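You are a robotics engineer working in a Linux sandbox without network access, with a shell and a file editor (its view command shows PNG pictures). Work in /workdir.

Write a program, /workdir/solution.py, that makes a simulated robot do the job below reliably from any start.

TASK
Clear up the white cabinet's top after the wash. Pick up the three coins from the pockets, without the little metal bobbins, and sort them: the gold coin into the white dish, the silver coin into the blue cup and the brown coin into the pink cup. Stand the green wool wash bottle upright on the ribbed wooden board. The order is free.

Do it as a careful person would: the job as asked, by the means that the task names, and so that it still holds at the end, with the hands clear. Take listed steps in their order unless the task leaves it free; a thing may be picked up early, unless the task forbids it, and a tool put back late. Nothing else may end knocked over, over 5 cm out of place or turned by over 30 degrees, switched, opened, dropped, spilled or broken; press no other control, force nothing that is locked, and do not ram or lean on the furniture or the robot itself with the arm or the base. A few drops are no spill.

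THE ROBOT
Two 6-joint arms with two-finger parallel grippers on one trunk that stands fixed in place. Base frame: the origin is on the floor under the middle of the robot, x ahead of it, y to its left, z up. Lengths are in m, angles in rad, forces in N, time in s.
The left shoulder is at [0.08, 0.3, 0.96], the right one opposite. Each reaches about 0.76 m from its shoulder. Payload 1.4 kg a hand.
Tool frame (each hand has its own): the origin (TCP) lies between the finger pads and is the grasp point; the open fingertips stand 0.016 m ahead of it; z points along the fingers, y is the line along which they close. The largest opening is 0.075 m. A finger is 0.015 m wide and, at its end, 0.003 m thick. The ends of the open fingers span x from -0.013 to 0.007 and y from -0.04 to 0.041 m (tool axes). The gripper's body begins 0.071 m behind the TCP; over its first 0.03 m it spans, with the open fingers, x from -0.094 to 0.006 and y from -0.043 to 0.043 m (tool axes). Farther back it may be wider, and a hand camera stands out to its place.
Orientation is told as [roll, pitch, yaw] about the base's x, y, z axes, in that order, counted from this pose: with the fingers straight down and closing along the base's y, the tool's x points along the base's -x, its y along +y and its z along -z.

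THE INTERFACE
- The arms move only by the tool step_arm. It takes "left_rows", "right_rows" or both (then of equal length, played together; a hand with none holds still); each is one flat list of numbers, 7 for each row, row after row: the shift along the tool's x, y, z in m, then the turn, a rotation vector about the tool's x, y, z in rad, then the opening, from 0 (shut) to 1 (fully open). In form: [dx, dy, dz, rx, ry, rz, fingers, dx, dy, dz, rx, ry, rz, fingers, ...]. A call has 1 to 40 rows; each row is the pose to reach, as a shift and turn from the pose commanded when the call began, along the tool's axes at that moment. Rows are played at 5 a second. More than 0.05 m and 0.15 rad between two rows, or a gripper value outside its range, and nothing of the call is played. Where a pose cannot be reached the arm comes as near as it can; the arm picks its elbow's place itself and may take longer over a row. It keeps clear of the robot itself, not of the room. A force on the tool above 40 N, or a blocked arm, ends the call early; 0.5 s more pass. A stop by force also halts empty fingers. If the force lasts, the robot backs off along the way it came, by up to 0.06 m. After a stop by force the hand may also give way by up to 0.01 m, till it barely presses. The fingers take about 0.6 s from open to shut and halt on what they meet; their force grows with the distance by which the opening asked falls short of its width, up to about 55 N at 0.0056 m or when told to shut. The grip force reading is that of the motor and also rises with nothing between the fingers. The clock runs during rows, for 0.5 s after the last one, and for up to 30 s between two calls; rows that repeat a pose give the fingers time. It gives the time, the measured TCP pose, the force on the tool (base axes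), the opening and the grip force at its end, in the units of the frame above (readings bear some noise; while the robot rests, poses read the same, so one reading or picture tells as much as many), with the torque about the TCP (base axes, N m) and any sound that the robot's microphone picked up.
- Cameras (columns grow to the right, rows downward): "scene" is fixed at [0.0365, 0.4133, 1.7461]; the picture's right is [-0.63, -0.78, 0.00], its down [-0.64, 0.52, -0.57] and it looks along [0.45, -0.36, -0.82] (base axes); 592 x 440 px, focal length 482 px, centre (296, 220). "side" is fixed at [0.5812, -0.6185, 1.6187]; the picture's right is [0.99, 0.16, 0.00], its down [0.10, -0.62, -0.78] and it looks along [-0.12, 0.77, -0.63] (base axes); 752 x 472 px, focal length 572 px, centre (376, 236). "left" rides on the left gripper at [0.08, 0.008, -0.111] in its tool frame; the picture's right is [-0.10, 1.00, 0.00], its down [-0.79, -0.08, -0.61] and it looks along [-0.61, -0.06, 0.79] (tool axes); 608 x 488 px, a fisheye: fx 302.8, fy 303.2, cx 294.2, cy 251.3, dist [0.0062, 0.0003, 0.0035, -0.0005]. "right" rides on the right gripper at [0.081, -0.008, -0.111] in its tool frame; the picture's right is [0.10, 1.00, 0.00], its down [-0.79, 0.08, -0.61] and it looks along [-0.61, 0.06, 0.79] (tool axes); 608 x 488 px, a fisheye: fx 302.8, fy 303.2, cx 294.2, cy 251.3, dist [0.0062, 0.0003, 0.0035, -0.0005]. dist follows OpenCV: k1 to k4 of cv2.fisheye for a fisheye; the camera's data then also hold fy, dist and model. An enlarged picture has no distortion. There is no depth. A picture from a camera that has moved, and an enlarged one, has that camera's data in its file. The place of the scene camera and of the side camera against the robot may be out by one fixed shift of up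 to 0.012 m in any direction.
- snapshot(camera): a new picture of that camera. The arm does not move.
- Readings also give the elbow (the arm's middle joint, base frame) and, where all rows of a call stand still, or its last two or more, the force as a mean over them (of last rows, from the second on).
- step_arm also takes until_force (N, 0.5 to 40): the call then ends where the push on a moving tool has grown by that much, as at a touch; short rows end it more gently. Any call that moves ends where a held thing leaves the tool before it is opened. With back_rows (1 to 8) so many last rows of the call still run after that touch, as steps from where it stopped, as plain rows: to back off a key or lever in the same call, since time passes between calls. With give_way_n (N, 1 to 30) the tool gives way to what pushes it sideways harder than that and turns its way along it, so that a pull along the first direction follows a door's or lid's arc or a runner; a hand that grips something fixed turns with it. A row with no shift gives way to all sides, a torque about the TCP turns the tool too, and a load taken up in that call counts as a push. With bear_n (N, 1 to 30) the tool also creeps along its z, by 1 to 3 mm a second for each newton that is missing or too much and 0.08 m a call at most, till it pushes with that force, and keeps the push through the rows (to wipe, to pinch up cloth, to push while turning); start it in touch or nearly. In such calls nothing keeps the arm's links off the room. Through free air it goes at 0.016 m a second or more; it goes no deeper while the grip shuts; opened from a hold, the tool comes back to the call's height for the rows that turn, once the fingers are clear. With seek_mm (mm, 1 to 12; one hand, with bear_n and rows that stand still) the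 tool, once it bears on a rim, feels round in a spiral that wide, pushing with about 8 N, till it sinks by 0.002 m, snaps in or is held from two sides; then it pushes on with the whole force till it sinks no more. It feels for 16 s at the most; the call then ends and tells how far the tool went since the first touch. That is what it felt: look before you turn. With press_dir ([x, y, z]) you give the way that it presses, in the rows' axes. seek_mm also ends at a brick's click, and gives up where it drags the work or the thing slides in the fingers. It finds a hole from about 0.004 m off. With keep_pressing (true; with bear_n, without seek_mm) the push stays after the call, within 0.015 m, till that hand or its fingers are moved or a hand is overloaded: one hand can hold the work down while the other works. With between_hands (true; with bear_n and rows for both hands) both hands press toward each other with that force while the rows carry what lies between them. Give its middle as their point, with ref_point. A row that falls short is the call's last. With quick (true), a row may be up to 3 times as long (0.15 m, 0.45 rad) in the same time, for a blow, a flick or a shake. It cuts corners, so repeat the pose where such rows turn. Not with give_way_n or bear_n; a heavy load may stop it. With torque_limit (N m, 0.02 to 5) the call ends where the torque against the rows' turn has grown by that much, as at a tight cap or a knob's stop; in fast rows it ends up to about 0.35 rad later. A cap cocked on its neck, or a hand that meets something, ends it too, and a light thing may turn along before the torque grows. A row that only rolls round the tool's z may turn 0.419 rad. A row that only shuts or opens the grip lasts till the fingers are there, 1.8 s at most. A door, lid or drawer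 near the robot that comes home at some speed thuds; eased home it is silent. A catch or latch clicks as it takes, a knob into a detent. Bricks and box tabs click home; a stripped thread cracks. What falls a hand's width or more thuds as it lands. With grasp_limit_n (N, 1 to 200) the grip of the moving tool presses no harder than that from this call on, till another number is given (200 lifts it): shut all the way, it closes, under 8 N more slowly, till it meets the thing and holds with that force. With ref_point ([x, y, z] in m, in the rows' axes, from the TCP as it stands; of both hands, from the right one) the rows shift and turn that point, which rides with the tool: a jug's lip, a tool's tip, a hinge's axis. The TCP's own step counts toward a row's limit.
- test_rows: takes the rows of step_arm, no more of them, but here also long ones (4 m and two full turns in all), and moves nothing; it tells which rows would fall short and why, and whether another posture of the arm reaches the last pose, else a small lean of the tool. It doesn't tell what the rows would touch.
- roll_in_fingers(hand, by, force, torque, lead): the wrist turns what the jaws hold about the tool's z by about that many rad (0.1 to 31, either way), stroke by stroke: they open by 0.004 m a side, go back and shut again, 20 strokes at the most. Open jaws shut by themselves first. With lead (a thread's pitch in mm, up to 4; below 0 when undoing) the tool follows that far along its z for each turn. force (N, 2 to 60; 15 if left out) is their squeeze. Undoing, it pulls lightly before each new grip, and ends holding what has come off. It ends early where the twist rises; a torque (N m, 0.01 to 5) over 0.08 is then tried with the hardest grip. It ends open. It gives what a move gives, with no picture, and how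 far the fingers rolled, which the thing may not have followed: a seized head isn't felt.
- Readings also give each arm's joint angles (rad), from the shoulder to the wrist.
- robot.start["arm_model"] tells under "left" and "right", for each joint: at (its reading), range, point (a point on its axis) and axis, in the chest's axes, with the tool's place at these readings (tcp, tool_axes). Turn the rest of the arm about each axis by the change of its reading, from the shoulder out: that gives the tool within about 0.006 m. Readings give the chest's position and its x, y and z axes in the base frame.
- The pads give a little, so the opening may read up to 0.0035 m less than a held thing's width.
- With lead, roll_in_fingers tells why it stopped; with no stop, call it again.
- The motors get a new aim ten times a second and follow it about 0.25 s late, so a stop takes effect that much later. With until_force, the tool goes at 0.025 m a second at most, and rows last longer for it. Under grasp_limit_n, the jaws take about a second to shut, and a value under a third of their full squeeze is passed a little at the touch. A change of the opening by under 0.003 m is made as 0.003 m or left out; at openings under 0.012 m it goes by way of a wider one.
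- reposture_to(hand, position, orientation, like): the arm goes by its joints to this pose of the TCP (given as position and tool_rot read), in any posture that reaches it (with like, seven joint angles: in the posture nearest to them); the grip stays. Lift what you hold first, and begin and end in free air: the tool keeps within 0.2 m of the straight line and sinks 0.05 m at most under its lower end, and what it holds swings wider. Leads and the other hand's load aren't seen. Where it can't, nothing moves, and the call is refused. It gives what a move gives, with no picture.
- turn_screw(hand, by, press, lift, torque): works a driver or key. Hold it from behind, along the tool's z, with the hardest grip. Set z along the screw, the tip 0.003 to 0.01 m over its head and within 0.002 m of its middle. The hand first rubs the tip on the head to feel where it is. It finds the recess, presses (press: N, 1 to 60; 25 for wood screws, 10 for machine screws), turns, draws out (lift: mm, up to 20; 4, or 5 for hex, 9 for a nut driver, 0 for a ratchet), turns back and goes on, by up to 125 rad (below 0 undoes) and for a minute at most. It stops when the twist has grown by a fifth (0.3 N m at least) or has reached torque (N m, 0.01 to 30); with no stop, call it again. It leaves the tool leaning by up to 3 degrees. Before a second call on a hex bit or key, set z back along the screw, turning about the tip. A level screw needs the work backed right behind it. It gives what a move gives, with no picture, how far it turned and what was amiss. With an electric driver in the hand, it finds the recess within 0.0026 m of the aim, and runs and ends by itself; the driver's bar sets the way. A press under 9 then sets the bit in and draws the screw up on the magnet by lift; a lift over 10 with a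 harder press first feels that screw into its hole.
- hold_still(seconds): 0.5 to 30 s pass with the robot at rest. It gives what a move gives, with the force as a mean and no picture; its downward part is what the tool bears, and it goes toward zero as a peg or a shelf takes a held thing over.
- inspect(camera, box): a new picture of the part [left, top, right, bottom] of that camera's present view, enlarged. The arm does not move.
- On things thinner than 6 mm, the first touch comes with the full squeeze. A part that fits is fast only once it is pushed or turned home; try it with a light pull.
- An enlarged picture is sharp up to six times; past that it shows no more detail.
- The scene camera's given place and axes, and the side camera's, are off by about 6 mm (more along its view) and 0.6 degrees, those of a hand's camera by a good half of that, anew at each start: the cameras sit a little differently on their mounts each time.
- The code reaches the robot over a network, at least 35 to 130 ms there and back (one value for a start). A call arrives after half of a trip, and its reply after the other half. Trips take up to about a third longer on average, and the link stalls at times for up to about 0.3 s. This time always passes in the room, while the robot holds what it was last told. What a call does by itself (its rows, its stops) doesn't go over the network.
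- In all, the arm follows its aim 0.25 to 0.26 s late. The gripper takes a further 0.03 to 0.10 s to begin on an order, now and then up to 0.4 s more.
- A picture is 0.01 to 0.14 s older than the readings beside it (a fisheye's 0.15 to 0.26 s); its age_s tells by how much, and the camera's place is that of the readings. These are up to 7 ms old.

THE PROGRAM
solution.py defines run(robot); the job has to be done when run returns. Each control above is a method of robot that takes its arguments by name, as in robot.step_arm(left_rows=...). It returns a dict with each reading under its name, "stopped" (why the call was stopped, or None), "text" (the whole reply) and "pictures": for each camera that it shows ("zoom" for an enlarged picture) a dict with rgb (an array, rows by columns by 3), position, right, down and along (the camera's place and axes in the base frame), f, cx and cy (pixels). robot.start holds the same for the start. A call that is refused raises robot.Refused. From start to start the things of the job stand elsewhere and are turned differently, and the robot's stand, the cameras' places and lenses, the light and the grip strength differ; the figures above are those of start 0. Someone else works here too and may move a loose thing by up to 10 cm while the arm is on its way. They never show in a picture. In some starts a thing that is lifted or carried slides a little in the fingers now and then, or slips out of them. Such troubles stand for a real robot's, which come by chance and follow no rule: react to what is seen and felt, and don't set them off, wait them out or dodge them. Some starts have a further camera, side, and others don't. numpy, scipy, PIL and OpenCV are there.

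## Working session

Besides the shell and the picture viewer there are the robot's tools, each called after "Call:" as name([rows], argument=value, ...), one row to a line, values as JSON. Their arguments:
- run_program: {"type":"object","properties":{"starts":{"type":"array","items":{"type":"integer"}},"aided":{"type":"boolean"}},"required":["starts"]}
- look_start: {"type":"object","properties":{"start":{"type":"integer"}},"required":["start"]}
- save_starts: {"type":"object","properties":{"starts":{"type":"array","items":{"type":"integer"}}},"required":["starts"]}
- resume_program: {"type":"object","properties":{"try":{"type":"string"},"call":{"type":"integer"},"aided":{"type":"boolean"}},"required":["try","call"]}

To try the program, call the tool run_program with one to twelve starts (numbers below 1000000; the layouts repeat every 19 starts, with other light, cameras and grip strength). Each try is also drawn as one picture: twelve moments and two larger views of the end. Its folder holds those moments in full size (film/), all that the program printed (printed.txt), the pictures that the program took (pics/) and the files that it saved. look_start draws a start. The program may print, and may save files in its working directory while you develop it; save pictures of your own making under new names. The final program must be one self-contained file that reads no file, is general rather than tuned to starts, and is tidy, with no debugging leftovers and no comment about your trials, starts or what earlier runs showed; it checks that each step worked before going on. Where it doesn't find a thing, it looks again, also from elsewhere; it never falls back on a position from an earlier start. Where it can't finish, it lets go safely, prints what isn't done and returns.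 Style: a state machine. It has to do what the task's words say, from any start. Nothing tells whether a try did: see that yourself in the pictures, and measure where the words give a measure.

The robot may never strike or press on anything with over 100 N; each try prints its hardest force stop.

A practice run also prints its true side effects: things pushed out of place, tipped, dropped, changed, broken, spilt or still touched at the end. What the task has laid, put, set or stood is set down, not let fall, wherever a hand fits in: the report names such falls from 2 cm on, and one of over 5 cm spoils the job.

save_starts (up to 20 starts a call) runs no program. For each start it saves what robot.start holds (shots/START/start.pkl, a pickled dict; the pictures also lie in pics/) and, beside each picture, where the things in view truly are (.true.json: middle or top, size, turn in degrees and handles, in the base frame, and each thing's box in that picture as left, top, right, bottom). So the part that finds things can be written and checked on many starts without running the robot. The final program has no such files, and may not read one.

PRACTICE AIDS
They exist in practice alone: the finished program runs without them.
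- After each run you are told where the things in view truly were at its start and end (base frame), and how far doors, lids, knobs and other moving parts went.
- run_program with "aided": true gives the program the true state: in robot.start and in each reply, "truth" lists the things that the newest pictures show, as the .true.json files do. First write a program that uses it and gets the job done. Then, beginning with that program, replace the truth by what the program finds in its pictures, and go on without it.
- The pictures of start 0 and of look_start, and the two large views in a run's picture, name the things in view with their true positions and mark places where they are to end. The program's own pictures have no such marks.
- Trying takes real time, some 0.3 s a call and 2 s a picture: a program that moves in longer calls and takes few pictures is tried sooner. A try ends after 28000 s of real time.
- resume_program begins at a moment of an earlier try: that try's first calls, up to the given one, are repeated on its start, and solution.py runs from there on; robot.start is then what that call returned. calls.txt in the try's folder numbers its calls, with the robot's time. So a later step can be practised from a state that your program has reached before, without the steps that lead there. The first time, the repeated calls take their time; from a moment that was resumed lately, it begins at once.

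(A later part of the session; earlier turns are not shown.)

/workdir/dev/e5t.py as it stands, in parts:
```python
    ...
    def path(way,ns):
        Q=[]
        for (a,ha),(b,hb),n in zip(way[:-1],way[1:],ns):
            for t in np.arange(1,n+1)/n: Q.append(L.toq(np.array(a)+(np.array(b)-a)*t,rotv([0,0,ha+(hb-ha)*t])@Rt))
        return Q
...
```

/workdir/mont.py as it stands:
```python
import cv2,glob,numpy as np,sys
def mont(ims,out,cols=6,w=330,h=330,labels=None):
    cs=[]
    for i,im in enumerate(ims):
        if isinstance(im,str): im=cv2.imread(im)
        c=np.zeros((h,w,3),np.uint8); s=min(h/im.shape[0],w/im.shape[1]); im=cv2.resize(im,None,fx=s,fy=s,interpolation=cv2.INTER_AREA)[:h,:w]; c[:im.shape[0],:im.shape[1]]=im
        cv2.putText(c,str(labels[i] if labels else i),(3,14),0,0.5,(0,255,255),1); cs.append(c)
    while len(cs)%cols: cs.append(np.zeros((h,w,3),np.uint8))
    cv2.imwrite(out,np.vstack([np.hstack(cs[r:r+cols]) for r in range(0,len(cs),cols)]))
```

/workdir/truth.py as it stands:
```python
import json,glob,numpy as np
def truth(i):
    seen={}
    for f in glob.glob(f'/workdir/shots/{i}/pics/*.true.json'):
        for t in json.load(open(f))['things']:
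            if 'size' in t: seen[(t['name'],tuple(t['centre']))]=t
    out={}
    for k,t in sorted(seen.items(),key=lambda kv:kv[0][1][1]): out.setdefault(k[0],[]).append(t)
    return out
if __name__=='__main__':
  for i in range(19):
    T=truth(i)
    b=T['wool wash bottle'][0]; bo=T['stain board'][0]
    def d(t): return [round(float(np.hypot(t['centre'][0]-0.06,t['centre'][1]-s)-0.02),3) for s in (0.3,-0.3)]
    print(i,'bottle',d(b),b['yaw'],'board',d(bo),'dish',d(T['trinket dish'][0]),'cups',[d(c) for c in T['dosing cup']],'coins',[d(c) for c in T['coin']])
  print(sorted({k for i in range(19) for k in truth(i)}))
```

Call:
run_program(starts=[57,58,59,60,61,62,63,64,65,66], aided=true)

```text
start 57: the program ran to its end; ended at 8 s after 11 calls; force stops 0; side effects: none; picture: runs/015_start57/film.png
truly, at the start (base frame, m): coin middle [0.46, -0.035, 0.883], turned -90.0 degrees; trinket dish middle [0.633, -0.052, 0.882], turned -148.0 degrees; coin middle [0.44, 0.045, 0.883], turned -90.0 degrees; dosing cup middle [0.668, 0.099, 0.901], turned -83.0 degrees; coin middle [0.44, 0.125, 0.883], turned -90.0 degrees; dosing cup middle [0.64, 0.184, 0.901], turned -104.0 degrees; wool wash bottle middle [0.743, 0.211, 0.993], turned 85.0 degrees; stain board middle [0.44, 0.345, 0.879], turned -117.0 degrees; bobbin middle [0.44, 0.125, 0.876], turned -90.0 degrees; steel bobbin middle [0.44, 0.045, 0.876], turned -90.0 degrees; steel bobbin middle [0.46, -0.035, 0.876], turned -90.0 degrees; washer cancel button middle [0.33, 0.614, 0.75], slid to -0.0 (shut 0.0, open 0.004); bleach jug middle [0.62, 0.369, 1.053], turned -90.0 degrees; washer start button middle [0.33, 0.662, 0.75], slid to -0.0 (shut 0.0, open 0.004);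 butane regulator middle [0.587, 0.295, 0.609], turned to 0.0 degrees (shut 90.0, open 0.0); limescale remover bottle middle [0.533, -0.147, 0.555], turned -91.0 degrees
truly, at the end (base frame, m): coin middle [0.46, -0.035, 0.883], turned -90.0 degrees; trinket dish middle [0.633, -0.052, 0.882], turned -148.0 degrees; coin middle [0.44, 0.045, 0.883], turned -90.0 degrees; dosing cup middle [0.668, 0.099, 0.901], turned -83.0 degrees; coin middle [0.44, 0.125, 0.883], turned -90.0 degrees; dosing cup middle [0.64, 0.184, 0.901], turned -104.0 degrees; wool wash bottle middle [0.743, 0.211, 0.993], turned 85.0 degrees; stain board middle [0.44, 0.345, 0.879], turned -117.0 degrees; bobbin middle [0.44, 0.125, 0.876], turned -90.0 degrees; steel bobbin middle [0.44, 0.045, 0.876], turned -90.0 degrees; steel bobbin middle [0.46, -0.035, 0.876], turned -90.0 degrees; bleach jug cap middle [0.62, 0.37, 1.227], turned -90.0 degrees; bleach jug middle [0.62, 0.369, 1.053], turned -90.0 degrees; wool wash bottle cap middle [0.743, 0.216, 1.128], turned 85.0 degrees
truly, parts that move: washer cancel button slides from 0 (shut) to 4 (open) mm: -0 at the start, -0 to -0 on the way, -0 at the end; washer start button slides from 0 (shut) to 4 (open) mm: -0 at the start, -0 to -0 on the way, -0 at the end; butane regulator turns from 90 (shut) to 0 (open) degrees: 0 at the start, 0 to 0 on the way, 0 at the end

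start 58: the program ran to its end; ended at 8 s after 11 calls; force stops 0; side effects: none; picture: runs/015_start58/film.png
truly, at the start (base frame, m): coin middle [0.46, -0.115, 0.883], turned -90.0 degrees; trinket dish middle [0.504, -0.23, 0.882], turned 19.0 degrees; coin middle [0.44, -0.035, 0.883], turned -90.0 degrees; dosing cup middle [0.512, 0.019, 0.901], turned 74.0 degrees; coin middle [0.44, 0.045, 0.883], turned -90.0 degrees; dosing cup middle [0.454, 0.103, 0.901], turned 91.0 degrees; wool wash bottle middle [0.805, 0.112, 0.993], turned -175.0 degrees; stain board middle [0.455, 0.299, 0.879], turned -173.0 degrees; steel bobbin middle [0.46, -0.115, 0.876], turned -90.0 degrees; bobbin middle [0.44, 0.045, 0.876], turned -90.0 degrees; steel bobbin middle [0.44, -0.035, 0.876], turned -90.0 degrees; washer cancel button middle [0.33, 0.614, 0.75], slid to -0.0 (shut 0.0, open 0.004); bleach jug middle [0.62, 0.369, 1.053], turned -90.0 degrees; washer start button middle [0.33, 0.662, 0.75], slid to -0.0 (shut 0.0, open 0.004); butane regulator middle [0.587, 0.295, 0.609], turned to 0.0 degrees (shut 90.0, open 0.0); floor cleaner bottle middle [0.452, -0.053, 0.58], turned -93.0 degrees
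truly, at the end (base frame, m): coin middle [0.46, -0.115, 0.883], turned -90.0 degrees; trinket dish middle [0.504, -0.23, 0.882], turned 19.0 degrees; coin middle [0.44, -0.035, 0.883], turned -90.0 degrees; dosing cup middle [0.512, 0.019, 0.901], turned 74.0 degrees; coin middle [0.44, 0.045, 0.883], turned -90.0 degrees; dosing cup middle [0.454, 0.103, 0.901], turned 91.0 degrees; wool wash bottle middle [0.805, 0.112, 0.993], turned -175.0 degrees; stain board middle [0.455, 0.299, 0.879], turned -173.0 degrees; bobbin middle [0.44, 0.045, 0.876], turned -90.0 degrees; steel bobbin middle [0.46, -0.115, 0.876], turned -90.0 degrees; steel bobbin middle [0.44, -0.035, 0.876], turned -90.0 degrees; bleach jug cap middle [0.62, 0.37, 1.227], turned -90.0 degrees; bleach jug middle [0.62, 0.369, 1.053], turned -90.0 degrees
truly, parts that move: washer cancel button slides from 0 (shut) to 4 (open) mm: -0 at the start, -0 to -0 on the way, -0 at the end; washer start button slides from 0 (shut) to 4 (open) mm: -0 at the start, -0 to -0 on the way, -0 at the end; butane regulator turns from 90 (shut) to 0 (open) degrees: 0 at the start, 0 to 0 on the way, 0 at the end

start 59: the program ran to its end; ended at 9 s after 11 calls; force stops 0; side effects: none; picture: runs/015_start59/film.png
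truly, at the start (base frame, m): coin middle [0.523, -0.1, 0.883], turned -90.0 degrees; trinket dish middle [0.626, -0.121, 0.882], turned -101.0 degrees; coin middle [0.503, -0.02, 0.883], turned -90.0 degrees; dosing cup middle [0.703, -0.003, 0.901], turned -22.0 degrees; coin middle [0.503, 0.06, 0.883], turned -90.0 degrees; dosing cup middle [0.603, 0.11, 0.901], turned -90.0 degrees; wool wash bottle middle [0.76, 0.239, 0.993], turned 140.0 degrees; stain board middle [0.588, 0.243, 0.879], turned -103.0 degrees; steel bobbin middle [0.523, -0.1, 0.876], turned -90.0 degrees; bobbin middle [0.503, 0.06, 0.876], turned -90.0 degrees; steel bobbin middle [0.503, -0.02, 0.876], turned -90.0 degrees; bleach jug middle [0.72, 0.469, 1.053], turned -90.0 degrees; butane regulator middle [0.687, 0.395, 0.609], turned to 0.0 degrees (shut 90.0, open 0.0); washer cancel button middle [0.43, 0.714, 0.75], slid to -0.0 (shut 0.0, open 0.004); wool wash bottle cap middle [0.757, 0.242, 1.128], turned 140.0 degrees; vinegar bottle middle [0.641, 0.149, 0.575], turned -88.0 degrees
truly, at the end (base frame, m): coin middle [0.523, -0.1, 0.883], turned -90.0 degrees; trinket dish middle [0.626, -0.121, 0.882], turned -101.0 degrees; coin middle [0.503, -0.02, 0.883], turned -90.0 degrees; dosing cup middle [0.703, -0.003, 0.901], turned -22.0 degrees; coin middle [0.503, 0.06, 0.883], turned -90.0 degrees; dosing cup middle [0.603, 0.11, 0.901], turned -90.0 degrees; wool wash bottle middle [0.76, 0.239, 0.993], turned 140.0 degrees; stain board middle [0.588, 0.243, 0.879], turned -103.0 degrees; bobbin middle [0.503, 0.06, 0.876], turned -90.0 degrees; steel bobbin middle [0.523, -0.1, 0.876], turned -90.0 degrees; steel bobbin middle [0.503, -0.02, 0.876], turned -90.0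 degrees; wool wash bottle cap middle [0.757, 0.242, 1.128], turned 140.0 degrees
truly, parts that move: butane regulator turns from 90 (shut) to 0 (open) degrees: 0 at the start, 0 to 0 on the way, 0 at the end; washer cancel button slides from 0 (shut) to 4 (open) mm: -0 at the start, -0 to -0 on the way, -0 at the end

start 60: the program ran to its end; ended at 8 s after 11 calls; force stops 0; side effects: none; picture: runs/015_start60/film.png
truly, at the start (base frame, m): coin middle [0.46, 0.019, 0.883], turned -90.0 degrees; trinket dish middle [0.574, -0.118, 0.882], turned 112.0 degrees; coin middle [0.44, 0.099, 0.883], turned -90.0 degrees; dosing cup middle [0.544, 0.154, 0.901], turned -114.0 degrees; coin middle [0.44, 0.179, 0.883], turned -90.0 degrees; dosing cup middle [0.587, 0.273, 0.901], turned -57.0 degrees; wool wash bottle middle [0.771, 0.161, 0.993], turned -111.0 degrees; stain board middle [0.436, 0.467, 0.879], turned -35.0 degrees; bobbin middle [0.44, 0.179, 0.876], turned -90.0 degrees; steel bobbin middle [0.44, 0.099, 0.876], turned -90.0 degrees; steel bobbin middle [0.46, 0.019, 0.876], turned -90.0 degrees; bleach jug middle [0.62, 0.469, 1.053], turned -90.0 degrees; butane regulator middle [0.587, 0.395, 0.609], turned to 0.0 degrees (shut 90.0, open 0.0); vinegar bottle middle [0.541, 0.149, 0.575], turned -88.0 degrees; washer cancel button middle [0.33, 0.714, 0.75], slid to -0.0 (shut 0.0, open 0.004)
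truly, at the end (base frame, m): coin middle [0.46, 0.019, 0.883], turned -90.0 degrees; trinket dish middle [0.574, -0.118, 0.882], turned 112.0 degrees; coin middle [0.44, 0.099, 0.883], turned -90.0 degrees; dosing cup middle [0.544, 0.154, 0.901], turned -114.0 degrees; coin middle [0.44, 0.179, 0.883], turned -90.0 degrees; dosing cup middle [0.587, 0.273, 0.901], turned -57.0 degrees; wool wash bottle middle [0.771, 0.161, 0.993], turned -111.0 degrees; stain board middle [0.436, 0.467, 0.879], turned -35.0 degrees; bobbin middle [0.44, 0.179, 0.876], turned -90.0 degrees; steel bobbin middle [0.44, 0.099, 0.876], turned -90.0 degrees; steel bobbin middle [0.46, 0.019, 0.876], turned -90.0 degrees; bleach jug cap middle [0.62, 0.47, 1.227], turned -90.0 degrees
truly, parts that move: butane regulator turns from 90 (shut) to 0 (open) degrees: 0 at the start, 0 to 0 on the way, 0 at the end; washer cancel button slides from 0 (shut) to 4 (open) mm: -0 at the start, -0 to -0 on the way, -0 at the end

start 61: the program ran to its end; ended at 8 s after 11 calls; force stops 0; side effects: none; picture: runs/015_start61/film.png
truly, at the start (base frame, m): coin middle [0.581, -0.15, 0.883], turned -90.0 degrees; trinket dish middle [0.749, -0.179, 0.882], turned 151.0 degrees; coin middle [0.561, -0.07, 0.883], turned -90.0 degrees; dosing cup middle [0.727, -0.037, 0.901], turned -60.0 degrees; coin middle [0.561, 0.01, 0.883], turned -90.0 degrees; dosing cup middle [0.702, 0.056, 0.901], turned 18.0 degrees; wool wash bottle middle [0.796, 0.196, 0.993], turned 167.0 degrees; stain board middle [0.584, 0.203, 0.879], turned -118.0 degrees; steel bobbin middle [0.581, -0.15, 0.876], turned -90.0 degrees; steel bobbin middle [0.561, -0.07, 0.876],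 turned -90.0 degrees; bleach jug middle [0.62, 0.419, 1.053], turned -90.0 degrees; bobbin middle [0.561, 0.01, 0.876], turned -90.0 degrees; washer cancel button middle [0.33, 0.664, 0.75], slid to -0.0 (shut 0.0, open 0.004); butane regulator middle [0.587, 0.345, 0.609], turned to 0.0 degrees (shut 90.0, open 0.0); washer start button middle [0.33, 0.712, 0.75], slid to -0.0 (shut 0.0, open 0.004); cabinet left door middle [0.355, 0.35, 0.442], turned to 0.0 degrees (shut 0.0, open 105.0)
truly, at the end (base frame, m): coin middle [0.581, -0.15, 0.883], turned -90.0 degrees; trinket dish middle [0.749, -0.179, 0.882], turned 151.0 degrees; coin middle [0.561, -0.07, 0.883], turned -90.0 degrees; dosing cup middle [0.727, -0.037, 0.901], turned -60.0 degrees; coin middle [0.561, 0.01, 0.883], turned -90.0 degrees; dosing cup middle [0.702, 0.056, 0.901], turned 18.0 degrees; wool wash bottle middle [0.796, 0.196, 0.993], turned 167.0 degrees; stain board middle [0.584, 0.203, 0.879], turned -118.0 degrees; steel bobbin middle [0.561, -0.07, 0.876], turned -90.0 degrees; bleach jug cap middle [0.62, 0.42, 1.227], turned -90.0 degrees; bobbin middle [0.561, 0.01, 0.876], turned -90.0 degrees; steel bobbin middle [0.581, -0.15, 0.876], turned -90.0 degrees
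truly, parts that move: washer cancel button slides from 0 (shut) to 4 (open) mm: -0 at the start, -0 to -0 on the way, -0 at the end; butane regulator turns from 90 (shut) to 0 (open) degrees: 0 at the start, 0 to 0 on the way, 0 at the end; washer start button slides from 0 (shut) to 4 (open) mm: -0 at the start, -0 to -0 on the way, -0 at the end; cabinet left door turns from 0 (shut) to 105 (open) degrees: 0 at the start, 0 to 0 on the way, 0 at the end

start 62: the program ran to its end; ended at 8 s after 11 calls; force stops 0; side effects: none; picture: runs/015_start62/film.png
truly, at the start (base frame, m): coin middle [0.51, -0.049, 0.883], turned -90.0 degrees; trinket dish middle [0.635, -0.124, 0.882], turned -86.0 degrees; coin middle [0.49, 0.031, 0.883], turned -90.0 degrees; dosing cup middle [0.722, 0.049, 0.901], turned -163.0 degrees; coin middle [0.49, 0.111, 0.883], turned -90.0 degrees; dosing cup middle [0.585, 0.076, 0.901], turned -127.0 degrees; wool wash bottle middle [0.741, 0.185, 0.993], turned 116.0 degrees; stain board middle [0.53, 0.402, 0.879], turned -179.0 degrees; bobbin middle [0.49, 0.111, 0.876], turned -90.0 degrees; steel bobbin middle [0.51, -0.049, 0.876], turned -90.0 degrees; steel bobbin middle [0.49, 0.031, 0.876], turned -90.0 degrees; bleach jug middle [0.67, 0.419, 1.053], turned -90.0 degrees; washer cancel button middle [0.38, 0.664, 0.75], slid to -0.0 (shut 0.0, open 0.004); vinegar bottle middle [0.506, 0.099, 0.575], turned -88.0 degrees; limescale remover bottle middle [0.498, -0.096, 0.555], turned -94.0 degrees; wool wash bottle cap middle [0.739, 0.19, 1.128], turned 116.0 degrees
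truly, at the end (base frame, m): coin middle [0.51, -0.049, 0.883], turned -90.0 degrees; trinket dish middle [0.635, -0.124, 0.882], turned -86.0 degrees; coin middle [0.49, 0.031, 0.883], turned -90.0 degrees; dosing cup middle [0.722, 0.049, 0.901], turned -163.0 degrees; coin middle [0.49, 0.111, 0.883], turned -90.0 degrees; dosing cup middle [0.585, 0.076, 0.901], turned -127.0 degrees; wool wash bottle middle [0.741, 0.185, 0.993], turned 116.0 degrees; stain board middle [0.53, 0.402, 0.879], turned -179.0 degrees; bobbin middle [0.49, 0.111, 0.876], turned -90.0 degrees; steel bobbin middle [0.49, 0.031, 0.876], turned -90.0 degrees; steel bobbin middle [0.51, -0.049, 0.876], turned -90.0 degrees; wool wash bottle cap middle [0.739, 0.19, 1.128], turned 116.0 degrees; bleach jug cap middle [0.67, 0.42, 1.227], turned -90.0 degrees
truly, parts that move: washer cancel button slides from 0 (shut) to 4 (open) mm: -0 at the start, -0 to -0 on the way, -0 at the end

start 63: the program ran to its end; ended at 8 s after 11 calls; force stops 0; side effects: none; picture: runs/015_start63/film.png
truly, at the start (base frame, m): coin middle [0.536, -0.25, 0.883], turned -90.0 degrees; trinket dish middle [0.64, -0.297, 0.882], turned -78.0 degrees; coin middle [0.516, -0.17, 0.883], turned -90.0 degrees; dosing cup middle [0.587, -0.046, 0.901], turned 118.0 degrees; coin middle [0.516, -0.09, 0.883], turned -90.0 degrees; dosing cup middle [0.479, 0.001, 0.901], turned -115.0 degrees; wool wash bottle middle [0.818, -0.157, 0.993], turned 43.0 degrees; stain board middle [0.662, 0.092, 0.879], turned 100.0 degrees; steel bobbin middle [0.516, -0.17, 0.876], turned -90.0 degrees; steel bobbin middle [0.536, -0.25, 0.876], turned -90.0 degrees; bobbin middle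 [0.516, -0.09, 0.876], turned -90.0 degrees; bleach jug middle [0.57, 0.319, 1.053], turned -90.0 degrees; washer cancel button middle [0.28, 0.564, 0.75], slid to -0.0 (shut 0.0, open 0.004); limescale remover bottle middle [0.398, -0.196, 0.555], turned -94.0 degrees; floor cleaner bottle middle [0.402, -0.103, 0.58], turned -93.0 degrees; washer start button middle [0.28, 0.611, 0.75], slid to -0.0 (shut 0.0, open 0.004)
truly, at the end (base frame, m): coin middle [0.536, -0.25, 0.883], turned -90.0 degrees; trinket dish middle [0.64, -0.297, 0.882], turned -78.0 degrees; coin middle [0.516, -0.17, 0.883], turned -90.0 degrees; dosing cup middle [0.587, -0.046, 0.901], turned 118.0 degrees; coin middle [0.516, -0.09, 0.883], turned -90.0 degrees; dosing cup middle [0.479, 0.001, 0.901], turned -115.0 degrees; wool wash bottle middle [0.818, -0.157, 0.993], turned 43.0 degrees; stain board middle [0.662, 0.092, 0.879], turned 100.0 degrees; bleach jug cap middle [0.57, 0.32, 1.227], turned -90.0 degrees; bleach jug middle [0.57, 0.319, 1.053], turned -90.0 degrees; steel bobbin middle [0.516, -0.17, 0.876], turned -90.0 degrees; bobbin middle [0.516, -0.09, 0.876], turned -90.0 degrees; steel bobbin middle [0.536, -0.25, 0.876], turned -90.0 degrees
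truly, parts that move: washer cancel button slides from 0 (shut) to 4 (open) mm: -0 at the start, -0 to -0 on the way, -0 at the end; washer start button slides from 0 (shut) to 4 (open) mm: -0 at the start, -0 to -0 on the way, -0 at the end

start 64: the program ran to its end; ended at 8 s after 11 calls; force stops 0; side effects: none; picture: runs/015_start64/film.png
truly, at the start (base frame, m): coin middle [0.46, -0.166, 0.883], turned -90.0 degrees; trinket dish middle [0.616, -0.253, 0.882], turned -7.0 degrees; coin middle [0.44, -0.086, 0.883], turned -90.0 degrees; dosing cup middle [0.595, -0.099, 0.901], turned 173.0 degrees; coin middle [0.44, -0.006, 0.883], turned -90.0 degrees; dosing cup middle [0.51, 0.031, 0.901], turned 175.0 degrees; wool wash bottle middle [0.77, 0.004, 0.993], turned -72.0 degrees; stain board middle [0.441, 0.183, 0.879], turned 112.0 degrees; steel bobbin middle [0.46, -0.166, 0.876], turned -90.0 degrees; steel bobbin middle [0.44, -0.086, 0.876], turned -90.0 degrees; bobbin middle [0.44, -0.006, 0.876], turned -90.0 degrees; washer cancel button middle [0.33, 0.614, 0.75], slid to -0.0 (shut 0.0, open 0.004); bleach jug middle [0.62, 0.369, 1.053], turned -90.0 degrees; washer start button middle [0.33, 0.662, 0.75], slid to -0.0 (shut 0.0, open 0.004); butane regulator middle [0.587, 0.295, 0.609], turned to 0.0 degrees (shut 90.0, open 0.0); limescale remover bottle middle [0.533, -0.147, 0.555], turned -91.0 degrees
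truly, at the end (base frame, m): coin middle [0.46, -0.166, 0.883], turned -90.0 degrees; trinket dish middle [0.616, -0.253, 0.882], turned -7.0 degrees; coin middle [0.44, -0.086, 0.883], turned -90.0 degrees; dosing cup middle [0.595, -0.099, 0.901], turned 173.0 degrees; coin middle [0.44, -0.006, 0.883], turned -90.0 degrees; dosing cup middle [0.51, 0.031, 0.901], turned 175.0 degrees; wool wash bottle middle [0.77, 0.004, 0.993], turned -72.0 degrees; stain board middle [0.441, 0.183, 0.879], turned 112.0 degrees; steel bobbin middle [0.44, -0.086, 0.876], turned -90.0 degrees; steel bobbin middle [0.46, -0.166, 0.876], turned -90.0 degrees; bobbin middle [0.44, -0.006, 0.876], turned -90.0 degrees; bleach jug cap middle [0.62, 0.37, 1.227], turned -90.0 degrees; bleach jug middle [0.62, 0.369, 1.053], turned -90.0 degrees
truly, parts that move: washer cancel button slides from 0 (shut) to 4 (open) mm: -0 at the start, -0 to -0 on the way, -0 at the end; washer start button slides from 0 (shut) to 4 (open) mm: -0 at the start, -0 to -0 on the way, -0 at the end; butane regulator turns from 90 (shut) to 0 (open) degrees: 0 at the start, 0 to 0 on the way, 0 at the end

start 65: the program ran to its end; ended at 8 s after 11 calls; force stops 0; side effects: none; picture: runs/015_start65/film.png
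truly, at the start (base frame, m): coin middle [0.46, -0.079, 0.883], turned -90.0 degrees; trinket dish middle [0.65, -0.216, 0.882], turned -21.0 degrees; coin middle [0.44, 0.001, 0.883], turned -90.0 degrees; dosing cup middle [0.604, -0.045, 0.901], turned -56.0 degrees; coin middle [0.44, 0.081, 0.883], turned -90.0 degrees; dosing cup middle [0.602, 0.207, 0.901], turned 129.0 degrees; wool wash bottle middle [0.716, 0.106, 0.993], turned -115.0 degrees; stain board middle [0.437, 0.289, 0.879], turned -5.0 degrees; bobbin middle [0.44, 0.081, 0.876], turned -90.0 degrees; steel bobbin middle [0.46, -0.079, 0.876], turned -90.0 degrees; steel bobbin middle [0.44, 0.001, 0.876], turned -90.0 degrees; washer cancel button middle [0.33, 0.614, 0.75], slid to -0.0 (shut 0.0, open 0.004); bleach jug middle [0.62, 0.369, 1.053], turned -90.0 degrees; washer start button middle [0.33, 0.662, 0.75], slid to -0.0 (shut 0.0, open 0.004); butane regulator middle [0.587, 0.295, 0.609], turned to 0.0 degrees (shut 90.0, open 0.0); limescale remover bottle middle [0.533, -0.147, 0.555], turned -91.0 degrees
truly, at the end (base frame, m): coin middle [0.46, -0.079, 0.883], turned -90.0 degrees; trinket dish middle [0.65, -0.216, 0.882], turned -21.0 degrees; coin middle [0.44, 0.001, 0.883], turned -90.0 degrees; dosing cup middle [0.604, -0.045, 0.901], turned -56.0 degrees; coin middle [0.44, 0.081, 0.883], turned -90.0 degrees; dosing cup middle [0.602, 0.207, 0.901], turned 129.0 degrees; wool wash bottle middle [0.716, 0.106, 0.993], turned -115.0 degrees; stain board middle [0.437, 0.289, 0.879], turned -5.0 degrees; steel bobbin middle [0.46, -0.079, 0.876], turned -90.0 degrees; bobbin middle [0.44, 0.081, 0.876], turned -90.0 degrees; steel bobbin middle [0.44, 0.001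, 0.876], turned -90.0 degrees; bleach jug cap middle [0.62, 0.37, 1.227], turned -90.0 degrees; wool wash bottle cap middle [0.714, 0.101, 1.128], turned -115.0 degrees; bleach jug middle [0.62, 0.369, 1.053], turned -90.0 degrees
truly, parts that move: washer cancel button slides from 0 (shut) to 4 (open) mm: -0 at the start, -0 to -0 on the way, -0 at the end; washer start button slides from 0 (shut) to 4 (open) mm: -0 at the start, -0 to -0 on the way, -0 at the end; butane regulator turns from 90 (shut) to 0 (open) degrees: 0 at the start, 0 to 0 on the way, 0 at the end

start 66: the program ran to its end; ended at 8 s after 11 calls; force stops 0; side effects: none; picture: runs/015_start66/film.png
truly, at the start (base frame, m): coin middle [0.515, -0.15, 0.883], turned -90.0 degrees; trinket dish middle [0.679, -0.177, 0.882], turned 85.0 degrees; coin middle [0.495, -0.07, 0.883], turned -90.0 degrees; dosing cup middle [0.585, -0.04, 0.901], turned 69.0 degrees; coin middle [0.495, 0.01, 0.883], turned -90.0 degrees; dosing cup middle [0.646, 0.146, 0.901], turned -33.0 degrees; wool wash bottle middle [0.797, 0.167, 0.993], turned 122.0 degrees; stain board middle [0.411, 0.169, 0.879], turned 32.0 degrees; steel bobbin middle [0.515, -0.15, 0.876], turned -90.0 degrees; steel bobbin middle [0.495, -0.07, 0.876], turned -90.0 degrees; bleach jug middle [0.57, 0.419, 1.053], turned -90.0 degrees; bobbin middle [0.495, 0.01, 0.876], turned -90.0 degrees; washer cancel button middle [0.28, 0.664, 0.75], slid to -0.0 (shut 0.0, open 0.004); vinegar bottle middle [0.406, 0.099, 0.575], turned -88.0 degrees; limescale remover bottle middle [0.398, -0.096, 0.555], turned -94.0 degrees; washer start button middle [0.28, 0.712, 0.75], slid to -0.0 (shut 0.0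, open 0.004)
truly, at the end (base frame, m): coin middle [0.515, -0.15, 0.883], turned -90.0 degrees; trinket dish middle [0.679, -0.177, 0.882], turned 85.0 degrees; coin middle [0.495, -0.07, 0.883], turned -90.0 degrees; dosing cup middle [0.585, -0.04, 0.901], turned 69.0 degrees; coin middle [0.495, 0.01, 0.883], turned -90.0 degrees; dosing cup middle [0.646, 0.146, 0.901], turned -33.0 degrees; wool wash bottle middle [0.797, 0.167, 0.993], turned 122.0 degrees; stain board middle [0.411, 0.169, 0.879], turned 32.0 degrees; steel bobbin middle [0.495, -0.07, 0.876], turned -90.0 degrees; steel bobbin middle [0.515, -0.15, 0.876], turned -90.0 degrees; bleach jug cap middle [0.57, 0.42, 1.227], turned -90.0 degrees; bobbin middle [0.495, 0.01, 0.876], turned -90.0 degrees; bleach jug middle [0.57, 0.419, 1.053], turned -90.0 degrees
truly, parts that move: washer cancel button slides from 0 (shut) to 4 (open) mm: -0 at the start, -0 to -0 on the way, -0 at the end; washer start button slides from 0 (shut) to 4 (open) mm: -0 at the start, -0 to -0 on the way, -0 at the end
```

Call:
run_program(starts=[67,68,69,70,71,72,73,74,75], aided=true)

```text
start 67: the program ran to its end; ended at 8 s after 11 calls; force stops 0; side effects: none; picture: runs/016_start67/film.png
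truly, at the start (base frame, m): coin middle [0.561, -0.15, 0.883], turned -90.0 degrees; trinket dish middle [0.776, -0.088, 0.882], turned 117.0 degrees; coin middle [0.541, -0.07, 0.883], turned -90.0 degrees; dosing cup middle [0.618, -0.042, 0.901], turned 9.0 degrees; coin middle [0.541, 0.01, 0.883], turned -90.0 degrees; dosing cup middle [0.641, 0.06, 0.901], turned -90.0 degrees; wool wash bottle middle [0.762, 0.178, 0.993], turned 6.0 degrees; stain board middle [0.481, 0.154, 0.879], turned 35.0 degrees; steel bobbin middle [0.561, -0.15, 0.876], turned -90.0 degrees; steel bobbin middle [0.541, -0.07, 0.876], turned -90.0 degrees; bobbin middle [0.541, 0.01, 0.876], turned -90.0 degrees; bleach jug middle [0.57, 0.419, 1.053], turned -90.0 degrees; vinegar bottle middle [0.406, 0.099, 0.575], turned -88.0 degrees; vinegar bottle middle [0.491, 0.099, 0.575], turned -88.0 degrees; floor cleaner bottle middle [0.402, -0.003, 0.58], turned -93.0 degrees; washer cancel button middle [0.28, 0.664, 0.75], slid to -0.0 (shut 0.0, open 0.004)
truly, at the end (base frame, m): coin middle [0.561, -0.15, 0.883], turned -90.0 degrees; trinket dish middle [0.776, -0.088, 0.882], turned 117.0 degrees; coin middle [0.541, -0.07, 0.883], turned -90.0 degrees; dosing cup middle [0.618, -0.042, 0.901], turned 9.0 degrees; coin middle [0.541, 0.01, 0.883], turned -90.0 degrees; dosing cup middle [0.641, 0.06, 0.901], turned -90.0 degrees; wool wash bottle middle [0.762, 0.178, 0.993], turned 6.0 degrees; stain board middle [0.481, 0.154, 0.879], turned 35.0 degrees; bleach jug cap middle [0.57, 0.42, 1.227], turned -90.0 degrees; steel bobbin middle [0.541, -0.07, 0.876], turned -90.0 degrees; steel bobbin middle [0.561, -0.15, 0.876], turned -90.0 degrees; bobbin middle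 [0.541, 0.01, 0.876], turned -90.0 degrees; bleach jug middle [0.57, 0.419, 1.053], turned -90.0 degrees
truly, parts that move: washer cancel button slides from 0 (shut) to 4 (open) mm: -0 at the start, -0 to -0 on the way, -0 at the end

start 68: the program ran to its end; ended at 8 s after 11 calls; force stops 0; side effects: none; picture: runs/016_start68/film.png
truly, at the start (base frame, m): coin middle [0.41, -0.165, 0.883], turned -90.0 degrees; trinket dish middle [0.513, -0.219, 0.882], turned 5.0 degrees; coin middle [0.39, -0.085, 0.883], turned -90.0 degrees; dosing cup middle [0.521, -0.047, 0.901], turned 68.0 degrees; coin middle [0.39, -0.005, 0.883], turned -90.0 degrees; dosing cup middle [0.534, 0.083, 0.901], turned -104.0 degrees; wool wash bottle middle [0.712, -0.036, 0.993], turned 16.0 degrees; stain board middle [0.391, 0.233, 0.879], turned -71.0 degrees; steel bobbin middle [0.41, -0.165, 0.876], turned -90.0 degrees; steel bobbin middle [0.39, -0.085, 0.876], turned -90.0 degrees; washer cancel button middle [0.28, 0.564, 0.75], slid to -0.0 (shut 0.0, open 0.004); bobbin middle [0.39, -0.005, 0.876], turned -90.0 degrees; washer start button middle [0.28, 0.611, 0.75], slid to -0.0 (shut 0.0, open 0.004); bleach jug middle [0.57, 0.319, 1.053], turned -90.0 degrees; washer programme dial middle [0.273, 0.712, 0.765], turned to 0.0 degrees (shut 0.0, open 300.0); floor cleaner bottle middle [0.402, -0.103, 0.58], turned -93.0 degrees
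truly, at the end (base frame, m): coin middle [0.41, -0.165, 0.883], turned -90.0 degrees; trinket dish middle [0.513, -0.219, 0.882], turned 5.0 degrees; coin middle [0.39, -0.085, 0.883], turned -90.0 degrees; dosing cup middle [0.521, -0.047, 0.901], turned 68.0 degrees; coin middle [0.39, -0.005, 0.883], turned -90.0 degrees; dosing cup middle [0.534, 0.083, 0.901], turned -104.0 degrees; wool wash bottle middle [0.712, -0.036, 0.993], turned 16.0 degrees; stain board middle [0.391, 0.233, 0.879], turned -71.0 degrees; bleach jug cap middle [0.57, 0.32, 1.227], turned -90.0 degrees; steel bobbin middle [0.39, -0.085, 0.876], turned -90.0 degrees; steel bobbin middle [0.41, -0.165, 0.876], turned -90.0 degrees; bobbin middle [0.39, -0.005, 0.876], turned -90.0 degrees; bleach jug middle [0.57, 0.319, 1.053], turned -90.0 degrees; wool wash bottle cap middle [0.717, -0.035, 1.128], turned 16.0 degrees
truly, parts that move: washer cancel button slides from 0 (shut) to 4 (open) mm: -0 at the start, -0 to -0 on the way, -0 at the end; washer start button slides from 0 (shut) to 4 (open) mm: -0 at the start, -0 to -0 on the way, -0 at the end; washer programme dial turns from 0 (shut) to 300 (open) degrees: 0 at the start, 0 to 0 on the way, 0 at the end

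start 69: the program ran to its end; ended at 8 s after 11 calls; force stops 0; side effects: none; picture: runs/016_start69/film.png
truly, at the start (base frame, m): coin middle [0.532, -0.15, 0.883], turned -90.0 degrees; trinket dish middle [0.761, -0.171, 0.882], turned -135.0 degrees; coin middle [0.512, -0.07, 0.883], turned -90.0 degrees; dosing cup middle [0.592, -0.142, 0.901], turned -85.0 degrees; coin middle [0.512, 0.01, 0.883], turned -90.0 degrees; dosing cup middle [0.576, 0.048, 0.901], turned 81.0 degrees; wool wash bottle middle [0.718, 0.151, 0.993], turned -19.0 degrees; stain board middle [0.476, 0.204, 0.879], turned -93.0 degrees; steel bobbin middle [0.532, -0.15, 0.876], turned -90.0 degrees; steel bobbin middle [0.512, -0.07, 0.876], turned -90.0 degrees; bobbin middle [0.512, 0.01, 0.876], turned -90.0 degrees; bleach jug middle [0.62, 0.419, 1.053], turned -90.0 degrees; washer cancel button middle [0.33, 0.664, 0.75], slid to -0.0 (shut 0.0, open 0.004); butane regulator middle [0.587, 0.345, 0.609], turned to 0.0 degrees (shut 90.0, open 0.0); washer start button middle [0.33, 0.712, 0.75], slid to -0.0 (shut 0.0, open 0.004)
truly, at the end (base frame, m): coin middle [0.532, -0.15, 0.883], turned -90.0 degrees; trinket dish middle [0.761, -0.171, 0.882], turned -135.0 degrees; coin middle [0.512, -0.07, 0.883], turned -90.0 degrees; dosing cup middle [0.592, -0.142, 0.901], turned -85.0 degrees; coin middle [0.512, 0.01, 0.883], turned -90.0 degrees; dosing cup middle [0.576, 0.048, 0.901], turned 81.0 degrees; wool wash bottle middle [0.718, 0.151, 0.993], turned -19.0 degrees; stain board middle [0.476, 0.204, 0.879], turned -93.0 degrees; steel bobbin middle [0.512, -0.07, 0.876], turned -90.0 degrees; steel bobbin middle [0.532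, -0.15, 0.876], turned -90.0 degrees; bobbin middle [0.512, 0.01, 0.876], turned -90.0 degrees; wool wash bottle cap middle [0.723, 0.15, 1.128], turned -19.0 degrees; bleach jug cap middle [0.62, 0.42, 1.227], turned -90.0 degrees
truly, parts that move: washer cancel button slides from 0 (shut) to 4 (open) mm: -0 at the start, -0 to -0 on the way, -0 at the end; butane regulator turns from 90 (shut) to 0 (open) degrees: 0 at the start, 0 to 0 on the way, 0 at the end; washer start button slides from 0 (shut) to 4 (open) mm: -0 at the start, -0 to -0 on the way, -0 at the end

start 70: the program ran to its end; ended at 9 s after 11 calls; force stops 0; side effects: none; picture: runs/016_start70/film.png
truly, at the start (base frame, m): coin middle [0.545, -0.1, 0.883], turned -90.0 degrees; trinket dish middle [0.758, -0.084, 0.882], turned -2.0 degrees; coin middle [0.525, -0.02, 0.883], turned -90.0 degrees; dosing cup middle [0.648, -0.123, 0.901], turned 83.0 degrees; coin middle [0.525, 0.06, 0.883], turned -90.0 degrees; dosing cup middle [0.609, 0.106, 0.901], turned 171.0 degrees; wool wash bottle middle [0.797, 0.06, 0.993], turned -171.0 degrees; stain board middle [0.616, 0.25, 0.879], turned 161.0 degrees; steel bobbin middle [0.545, -0.1, 0.876], turned -90.0 degrees; bobbin middle [0.525, 0.06, 0.876], turned -90.0 degrees; steel bobbin middle [0.525, -0.02, 0.876], turned -90.0 degrees; bleach jug middle [0.67, 0.469, 1.053], turned -90.0 degrees; vinegar bottle middle [0.506, 0.149, 0.575], turned -88.0 degrees; vinegar bottle middle [0.591, 0.149, 0.575], turned -88.0 degrees; floor cleaner bottle middle [0.502, 0.047, 0.58], turned -93.0 degrees; washer cancel button middle [0.38, 0.714, 0.75], slid to -0.0 (shut 0.0, open 0.004)
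truly, at the end (base frame, m): coin middle [0.545, -0.1, 0.883], turned -90.0 degrees; trinket dish middle [0.758, -0.084, 0.882], turned -2.0 degrees; coin middle [0.525, -0.02, 0.883], turned -90.0 degrees; dosing cup middle [0.648, -0.123, 0.901], turned 83.0 degrees; coin middle [0.525, 0.06, 0.883], turned -90.0 degrees; dosing cup middle [0.609, 0.106, 0.901], turned 171.0 degrees; wool wash bottle middle [0.797, 0.06, 0.993], turned -171.0 degrees; stain board middle [0.616, 0.25, 0.879], turned 161.0 degrees; bobbin middle [0.525, 0.06, 0.876], turned -90.0 degrees; steel bobbin middle [0.545, -0.1, 0.876], turned -90.0 degrees; steel bobbin middle [0.525, -0.02, 0.876], turned -90.0 degrees
truly, parts that move: washer cancel button slides from 0 (shut) to 4 (open) mm: -0 at the start, -0 to -0 on the way, -0 at the end

start 71: the program ran to its end; ended at 9 s after 11 calls; force stops 0; side effects: none; picture: runs/016_start71/film.png
truly, at the start (base frame, m): coin middle [0.41, -0.13, 0.883], turned -90.0 degrees; trinket dish middle [0.675, -0.075, 0.882], turned 23.0 degrees; coin middle [0.39, -0.05, 0.883], turned -90.0 degrees; dosing cup middle [0.481, -0.058, 0.901], turned 12.0 degrees; coin middle [0.39, 0.03, 0.883], turned -90.0 degrees; dosing cup middle [0.473, 0.027, 0.901], turned -5.0 degrees; wool wash bottle middle [0.636, 0.106, 0.993], turned -36.0 degrees; stain board middle [0.423, 0.246, 0.879], turned 7.0 degrees; steel bobbin middle [0.41, -0.13, 0.876], turned -90.0 degrees; steel bobbin middle [0.39, -0.05, 0.876], turned -90.0 degrees; bobbin middle [0.39, 0.03, 0.876], turned -90.0 degrees; bleach jug middle [0.57, 0.319, 1.053], turned -90.0 degrees; washer cancel button middle [0.28, 0.564, 0.75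], slid to -0.0 (shut 0.0, open 0.004); floor cleaner bottle middle [0.402, -0.103, 0.58], turned -93.0 degrees; washer start button middle [0.28, 0.611, 0.75], slid to -0.0 (shut 0.0, open 0.004); limescale remover bottle middle [0.483, -0.197, 0.555], turned -91.0 degrees
truly, at the end (base frame, m): coin middle [0.41, -0.13, 0.883], turned -90.0 degrees; trinket dish middle [0.675, -0.075, 0.882], turned 23.0 degrees; coin middle [0.39, -0.05, 0.883], turned -90.0 degrees; dosing cup middle [0.481, -0.058, 0.901], turned 12.0 degrees; coin middle [0.39, 0.03, 0.883], turned -90.0 degrees; dosing cup middle [0.473, 0.027, 0.901], turned -5.0 degrees; wool wash bottle middle [0.636, 0.106, 0.993], turned -36.0 degrees; stain board middle [0.423, 0.246, 0.879], turned 7.0 degrees; bleach jug cap middle [0.57, 0.32, 1.227], turned -90.0 degrees; wool wash bottle cap middle [0.639, 0.104, 1.128], turned -36.0 degrees; steel bobbin middle [0.41, -0.13, 0.876], turned -90.0 degrees; steel bobbin middle [0.39, -0.05, 0.876], turned -90.0 degrees; bobbin middle [0.39, 0.03, 0.876], turned -90.0 degrees; bleach jug middle [0.57, 0.319, 1.053], turned -90.0 degrees
truly, parts that move: washer cancel button slides from 0 (shut) to 4 (open) mm: -0 at the start, -0 to -0 on the way, -0 at the end; washer start button slides from 0 (shut) to 4 (open) mm: -0 at the start, -0 to -0 on the way, -0 at the end

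start 72: the program ran to its end; ended at 8 s after 11 calls; force stops 0; side effects: none; picture: runs/016_start72/film.png
truly, at the start (base frame, m): coin middle [0.46, 0.047, 0.883], turned -90.0 degrees; trinket dish middle [0.646, -0.011, 0.882], turned -110.0 degrees; coin middle [0.44, 0.127, 0.883], turned -90.0 degrees; dosing cup middle [0.655, 0.188, 0.901], turned 5.0 degrees; coin middle [0.44, 0.207, 0.883], turned -90.0 degrees; dosing cup middle [0.54, 0.257, 0.901], turned -90.0 degrees; wool wash bottle middle [0.786, 0.202, 0.993], turned -57.0 degrees; stain board middle [0.474, 0.439, 0.879], turned -10.0 degrees; bobbin middle [0.44, 0.207, 0.876], turned -90.0 degrees; steel bobbin middle [0.44, 0.127, 0.876], turned -90.0 degrees; steel bobbin middle [0.46, 0.047, 0.876], turned -90.0 degrees; bleach jug middle [0.62, 0.469, 1.053], turned -90.0 degrees; butane regulator middle [0.587, 0.395, 0.609], turned to 0.0 degrees (shut 90.0, open 0.0); vinegar bottle middle [0.541, 0.149, 0.575], turned -88.0 degrees; washer cancel button middle [0.33, 0.714, 0.75], slid to -0.0 (shut 0.0, open 0.004)
truly, at the end (base frame, m): coin middle [0.46, 0.047, 0.883], turned -90.0 degrees; trinket dish middle [0.646, -0.011, 0.882], turned -110.0 degrees; coin middle [0.44, 0.127, 0.883], turned -90.0 degrees; dosing cup middle [0.655, 0.188, 0.901], turned 5.0 degrees; coin middle [0.44, 0.207, 0.883], turned -90.0 degrees; dosing cup middle [0.54, 0.257, 0.901], turned -90.0 degrees; wool wash bottle middle [0.786, 0.202, 0.993], turned -57.0 degrees; stain board middle [0.474, 0.439, 0.879], turned -10.0 degrees; steel bobbin middle [0.44, 0.127, 0.876], turned -90.0 degrees; bobbin middle [0.44, 0.207, 0.876], turned -90.0 degrees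; steel bobbin middle [0.46, 0.047, 0.876], turned -90.0 degrees
truly, parts that move: butane regulator turns from 90 (shut) to 0 (open) degrees: 0 at the start, 0 to 0 on the way, 0 at the end; washer cancel button slides from 0 (shut) to 4 (open) mm: -0 at the start, -0 to -0 on the way, -0 at the end

start 73: the program ran to its end; ended at 8 s after 11 calls; force stops 0; side effects: none; picture: runs/016_start73/film.png
truly, at the start (base frame, m): coin middle [0.41, -0.083, 0.883], turned -90.0 degrees; trinket dish middle [0.621, -0.133, 0.882], turned -58.0 degrees; coin middle [0.39, -0.003, 0.883], turned -90.0 degrees; dosing cup middle [0.463, 0.023, 0.901], turned 103.0 degrees; coin middle [0.39, 0.077, 0.883], turned -90.0 degrees; dosing cup middle [0.49, 0.127, 0.901], turned -90.0 degrees; wool wash bottle middle [0.745, 0.171, 0.993], turned -179.0 degrees; stain board middle [0.427, 0.273, 0.879], turned -4.0 degrees; bobbin middle [0.39, 0.077, 0.876], turned -90.0 degrees; steel bobbin middle [0.41, -0.083, 0.876], turned -90.0 degrees; steel bobbin middle [0.39, -0.003, 0.876], turned -90.0 degrees; bleach jug middle [0.57, 0.319, 1.053], turned -90.0 degrees; washer cancel button middle [0.28, 0.564, 0.75], slid to -0.0 (shut 0.0, open 0.004); floor cleaner bottle middle [0.402, -0.103, 0.58], turned -93.0 degrees; washer start button middle [0.28, 0.611, 0.75], slid to -0.0 (shut 0.0, open 0.004); limescale remover bottle middle [0.483, -0.197, 0.555], turned -91.0 degrees
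truly, at the end (base frame, m): coin middle [0.41, -0.083, 0.883], turned -90.0 degrees; trinket dish middle [0.621, -0.133, 0.882], turned -58.0 degrees; coin middle [0.39, -0.003, 0.883], turned -90.0 degrees; dosing cup middle [0.463, 0.023, 0.901], turned 103.0 degrees; coin middle [0.39, 0.077, 0.883], turned -90.0 degrees; dosing cup middle [0.49, 0.127, 0.901], turned -90.0 degrees; wool wash bottle middle [0.745, 0.171, 0.993], turned -179.0 degrees; stain board middle [0.427, 0.273, 0.879], turned -4.0 degrees; bleach jug cap middle [0.57, 0.32, 1.227], turned -90.0 degrees; bobbin middle [0.39, 0.077, 0.876], turned -90.0 degrees; steel bobbin middle [0.41, -0.083, 0.876], turned -90.0 degrees; bleach jug middle [0.57, 0.319, 1.053], turned -90.0 degrees; steel bobbin middle [0.39, -0.003, 0.876], turned -90.0 degrees; wool wash bottle cap middle [0.74, 0.171, 1.128], turned -179.0 degrees
truly, parts that move: washer cancel button slides from 0 (shut) to 4 (open) mm: -0 at the start, -0 to -0 on the way, -0 at the end; washer start button slides from 0 (shut) to 4 (open) mm: -0 at the start, -0 to -0 on the way, -0 at the end

start 74: the program ran to its end; ended at 8 s after 11 calls; force stops 0; side effects: none; picture: runs/016_start74/film.png
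truly, at the start (base frame, m): coin middle [0.416, -0.2, 0.883], turned -90.0 degrees; trinket dish middle [0.672, -0.218, 0.882], turned -37.0 degrees; coin middle [0.396, -0.12, 0.883], turned -90.0 degrees; dosing cup middle [0.633, 0.006, 0.901], turned -11.0 degrees; coin middle [0.396, -0.04, 0.883], turned -90.0 degrees; dosing cup middle [0.489, 0.058, 0.901], turned 26.0 degrees; wool wash bottle middle [0.647, 0.105, 0.993], turned 3.0 degrees; stain board middle [0.462, 0.27, 0.879], turned 164.0 degrees; steel bobbin middle [0.416, -0.2, 0.876], turned -90.0 degrees; steel bobbin middle [0.396, -0.12, 0.876], turned -90.0 degrees; bobbin middle [0.396, -0.04, 0.876], turned -90.0 degrees; washer cancel button middle [0.33, 0.614, 0.75], slid to -0.0 (shut 0.0, open 0.004); bleach jug middle [0.62, 0.369, 1.053], turned -90.0 degrees; washer start button middle [0.33, 0.662, 0.75], slid to -0.0 (shut 0.0, open 0.004); butane regulator middle [0.587, 0.295, 0.609], turned to 0.0 degrees (shut 90.0, open 0.0); limescale remover bottle middle [0.448, -0.146, 0.555], turned -94.0 degrees
truly, at the end (base frame, m): coin middle [0.416, -0.2, 0.883], turned -90.0 degrees; trinket dish middle [0.672, -0.218, 0.882], turned -37.0 degrees; coin middle [0.396, -0.12, 0.883], turned -90.0 degrees; dosing cup middle [0.633, 0.006, 0.901], turned -11.0 degrees; coin middle [0.396, -0.04, 0.883], turned -90.0 degrees; dosing cup middle [0.489, 0.058, 0.901], turned 26.0 degrees; wool wash bottle middle [0.647, 0.105, 0.993], turned 3.0 degrees; stain board middle [0.462, 0.27, 0.879], turned 164.0 degrees; steel bobbin middle [0.396, -0.12, 0.876], turned -90.0 degrees; wool wash bottle cap middle [0.652, 0.105, 1.128], turned 3.0 degrees; steel bobbin middle [0.416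, -0.2, 0.876], turned -90.0 degrees; bobbin middle [0.396, -0.04, 0.876], turned -90.0 degrees; bleach jug cap middle [0.62, 0.37, 1.227], turned -90.0 degrees; bleach jug middle [0.62, 0.369, 1.053], turned -90.0 degrees
truly, parts that move: washer cancel button slides from 0 (shut) to 4 (open) mm: -0 at the start, -0 to -0 on the way, -0 at the end; washer start button slides from 0 (shut) to 4 (open) mm: -0 at the start, -0 to -0 on the way, -0 at the end; butane regulator turns from 90 (shut) to 0 (open) degrees: 0 at the start, 0 to 0 on the way, 0 at the end

start 75: the program ran to its end; ended at 8 s after 11 calls; force stops 0; side effects: none; picture: runs/016_start75/film.png
truly, at the start (base frame, m): coin middle [0.46, -0.089, 0.883], turned -90.0 degrees; trinket dish middle [0.562, -0.146, 0.882], turned -115.0 degrees; coin middle [0.44, -0.009, 0.883], turned -90.0 degrees; dosing cup middle [0.643, 0.04, 0.901], turned -46.0 degrees; coin middle [0.44, 0.071, 0.883], turned -90.0 degrees; dosing cup middle [0.54, 0.121, 0.901], turned -90.0 degrees; wool wash bottle middle [0.736, 0.252, 0.993], turned 95.0 degrees; stain board middle [0.446, 0.292, 0.879], turned -26.0 degrees; steel bobbin middle [0.46, -0.089, 0.876], turned -90.0 degrees; bobbin middle [0.44, 0.071, 0.876], turned -90.0 degrees; steel bobbin middle [0.44, -0.009, 0.876], turned -90.0 degrees; washer cancel button middle [0.33, 0.614, 0.75], slid to -0.0 (shut 0.0, open 0.004); bleach jug middle [0.62, 0.369, 1.053], turned -90.0 degrees; washer start button middle [0.33, 0.662, 0.75], slid to -0.0 (shut 0.0, open 0.004); butane regulator middle [0.587, 0.295, 0.609], turned to 0.0 degrees (shut 90.0, open 0.0); limescale remover bottle middle [0.533, -0.147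, 0.555], turned -91.0 degrees
truly, at the end (base frame, m): coin middle [0.46, -0.089, 0.883], turned -90.0 degrees; trinket dish middle [0.562, -0.146, 0.882], turned -115.0 degrees; coin middle [0.44, -0.009, 0.883], turned -90.0 degrees; dosing cup middle [0.643, 0.04, 0.901], turned -46.0 degrees; coin middle [0.44, 0.071, 0.883], turned -90.0 degrees; dosing cup middle [0.54, 0.121, 0.901], turned -90.0 degrees; wool wash bottle middle [0.736, 0.252, 0.993], turned 95.0 degrees; stain board middle [0.446, 0.292, 0.879], turned -26.0 degrees; steel bobbin middle [0.46, -0.089, 0.876], turned -90.0 degrees; bobbin middle [0.44, 0.071, 0.876], turned -90.0 degrees; steel bobbin middle [0.44, -0.009, 0.876], turned -90.0 degrees; bleach jug cap middle [0.62, 0.37, 1.227], turned -90.0 degrees; bleach jug middle [0.62, 0.369, 1.053], turned -90.0 degrees; wool wash bottle cap middle [0.736, 0.257, 1.128], turned 95.0 degrees
truly, parts that move: washer cancel button slides from 0 (shut) to 4 (open) mm: -0 at the start, -0 to -0 on the way, -0 at the end; washer start button slides from 0 (shut) to 4 (open) mm: -0 at the start, -0 to -0 on the way, -0 at the end; butane regulator turns from 90 (shut) to 0 (open) degrees: 0 at the start, 0 to 0 on the way, 0 at the end
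```

```bash
cd /workdir && cat > dev/data.py <<'EOF'
import pickle,glob,cv2,sys,numpy as np
sys.path.insert(0,'/workdir')
from truth import truth
def survey(n):
    D=pickle.load(open(glob.glob(f'/workdir/runs/01[456]_start{n}/survey.pkl')[0],'rb'))
    for d in D: d['pic']['rgb']=cv2.imdecode(d['pic']['rgb'],1)
    return D
def places(n):
    T=truth(n%19); g=lambda k,i=0: np.r_[T[k][i]['centre'][:2],np.radians(T[k][i]['yaw'])]
    return {'gold':g('coin'),'silver':g('coin',1),'brown':g('coin',2),'blue cup':g('dosing cup'),'pink cup':g('dosing cup',1),'dish':g('trinket dish'),'bottle':g('wool wash bottle'),'jug':g('bleach jug'),'board':g('stain board')}
EOF
python -c "
import sys; sys.path.insert(0,'dev')
from data import *
from mont import mont
ims=[];lab=[]
for n in range(57,76):
    for d in survey(n):
        if d['tag']=='A' and d['cam'] in('left','right'): ims.append(d['pic']['rgb'][:300,:,::-1]); lab.append(f'{n} {d[\"cam\"]}')
mont(ims[:36],'m0.png',4,490,215,lab)
"
```

```text
(no output)
```

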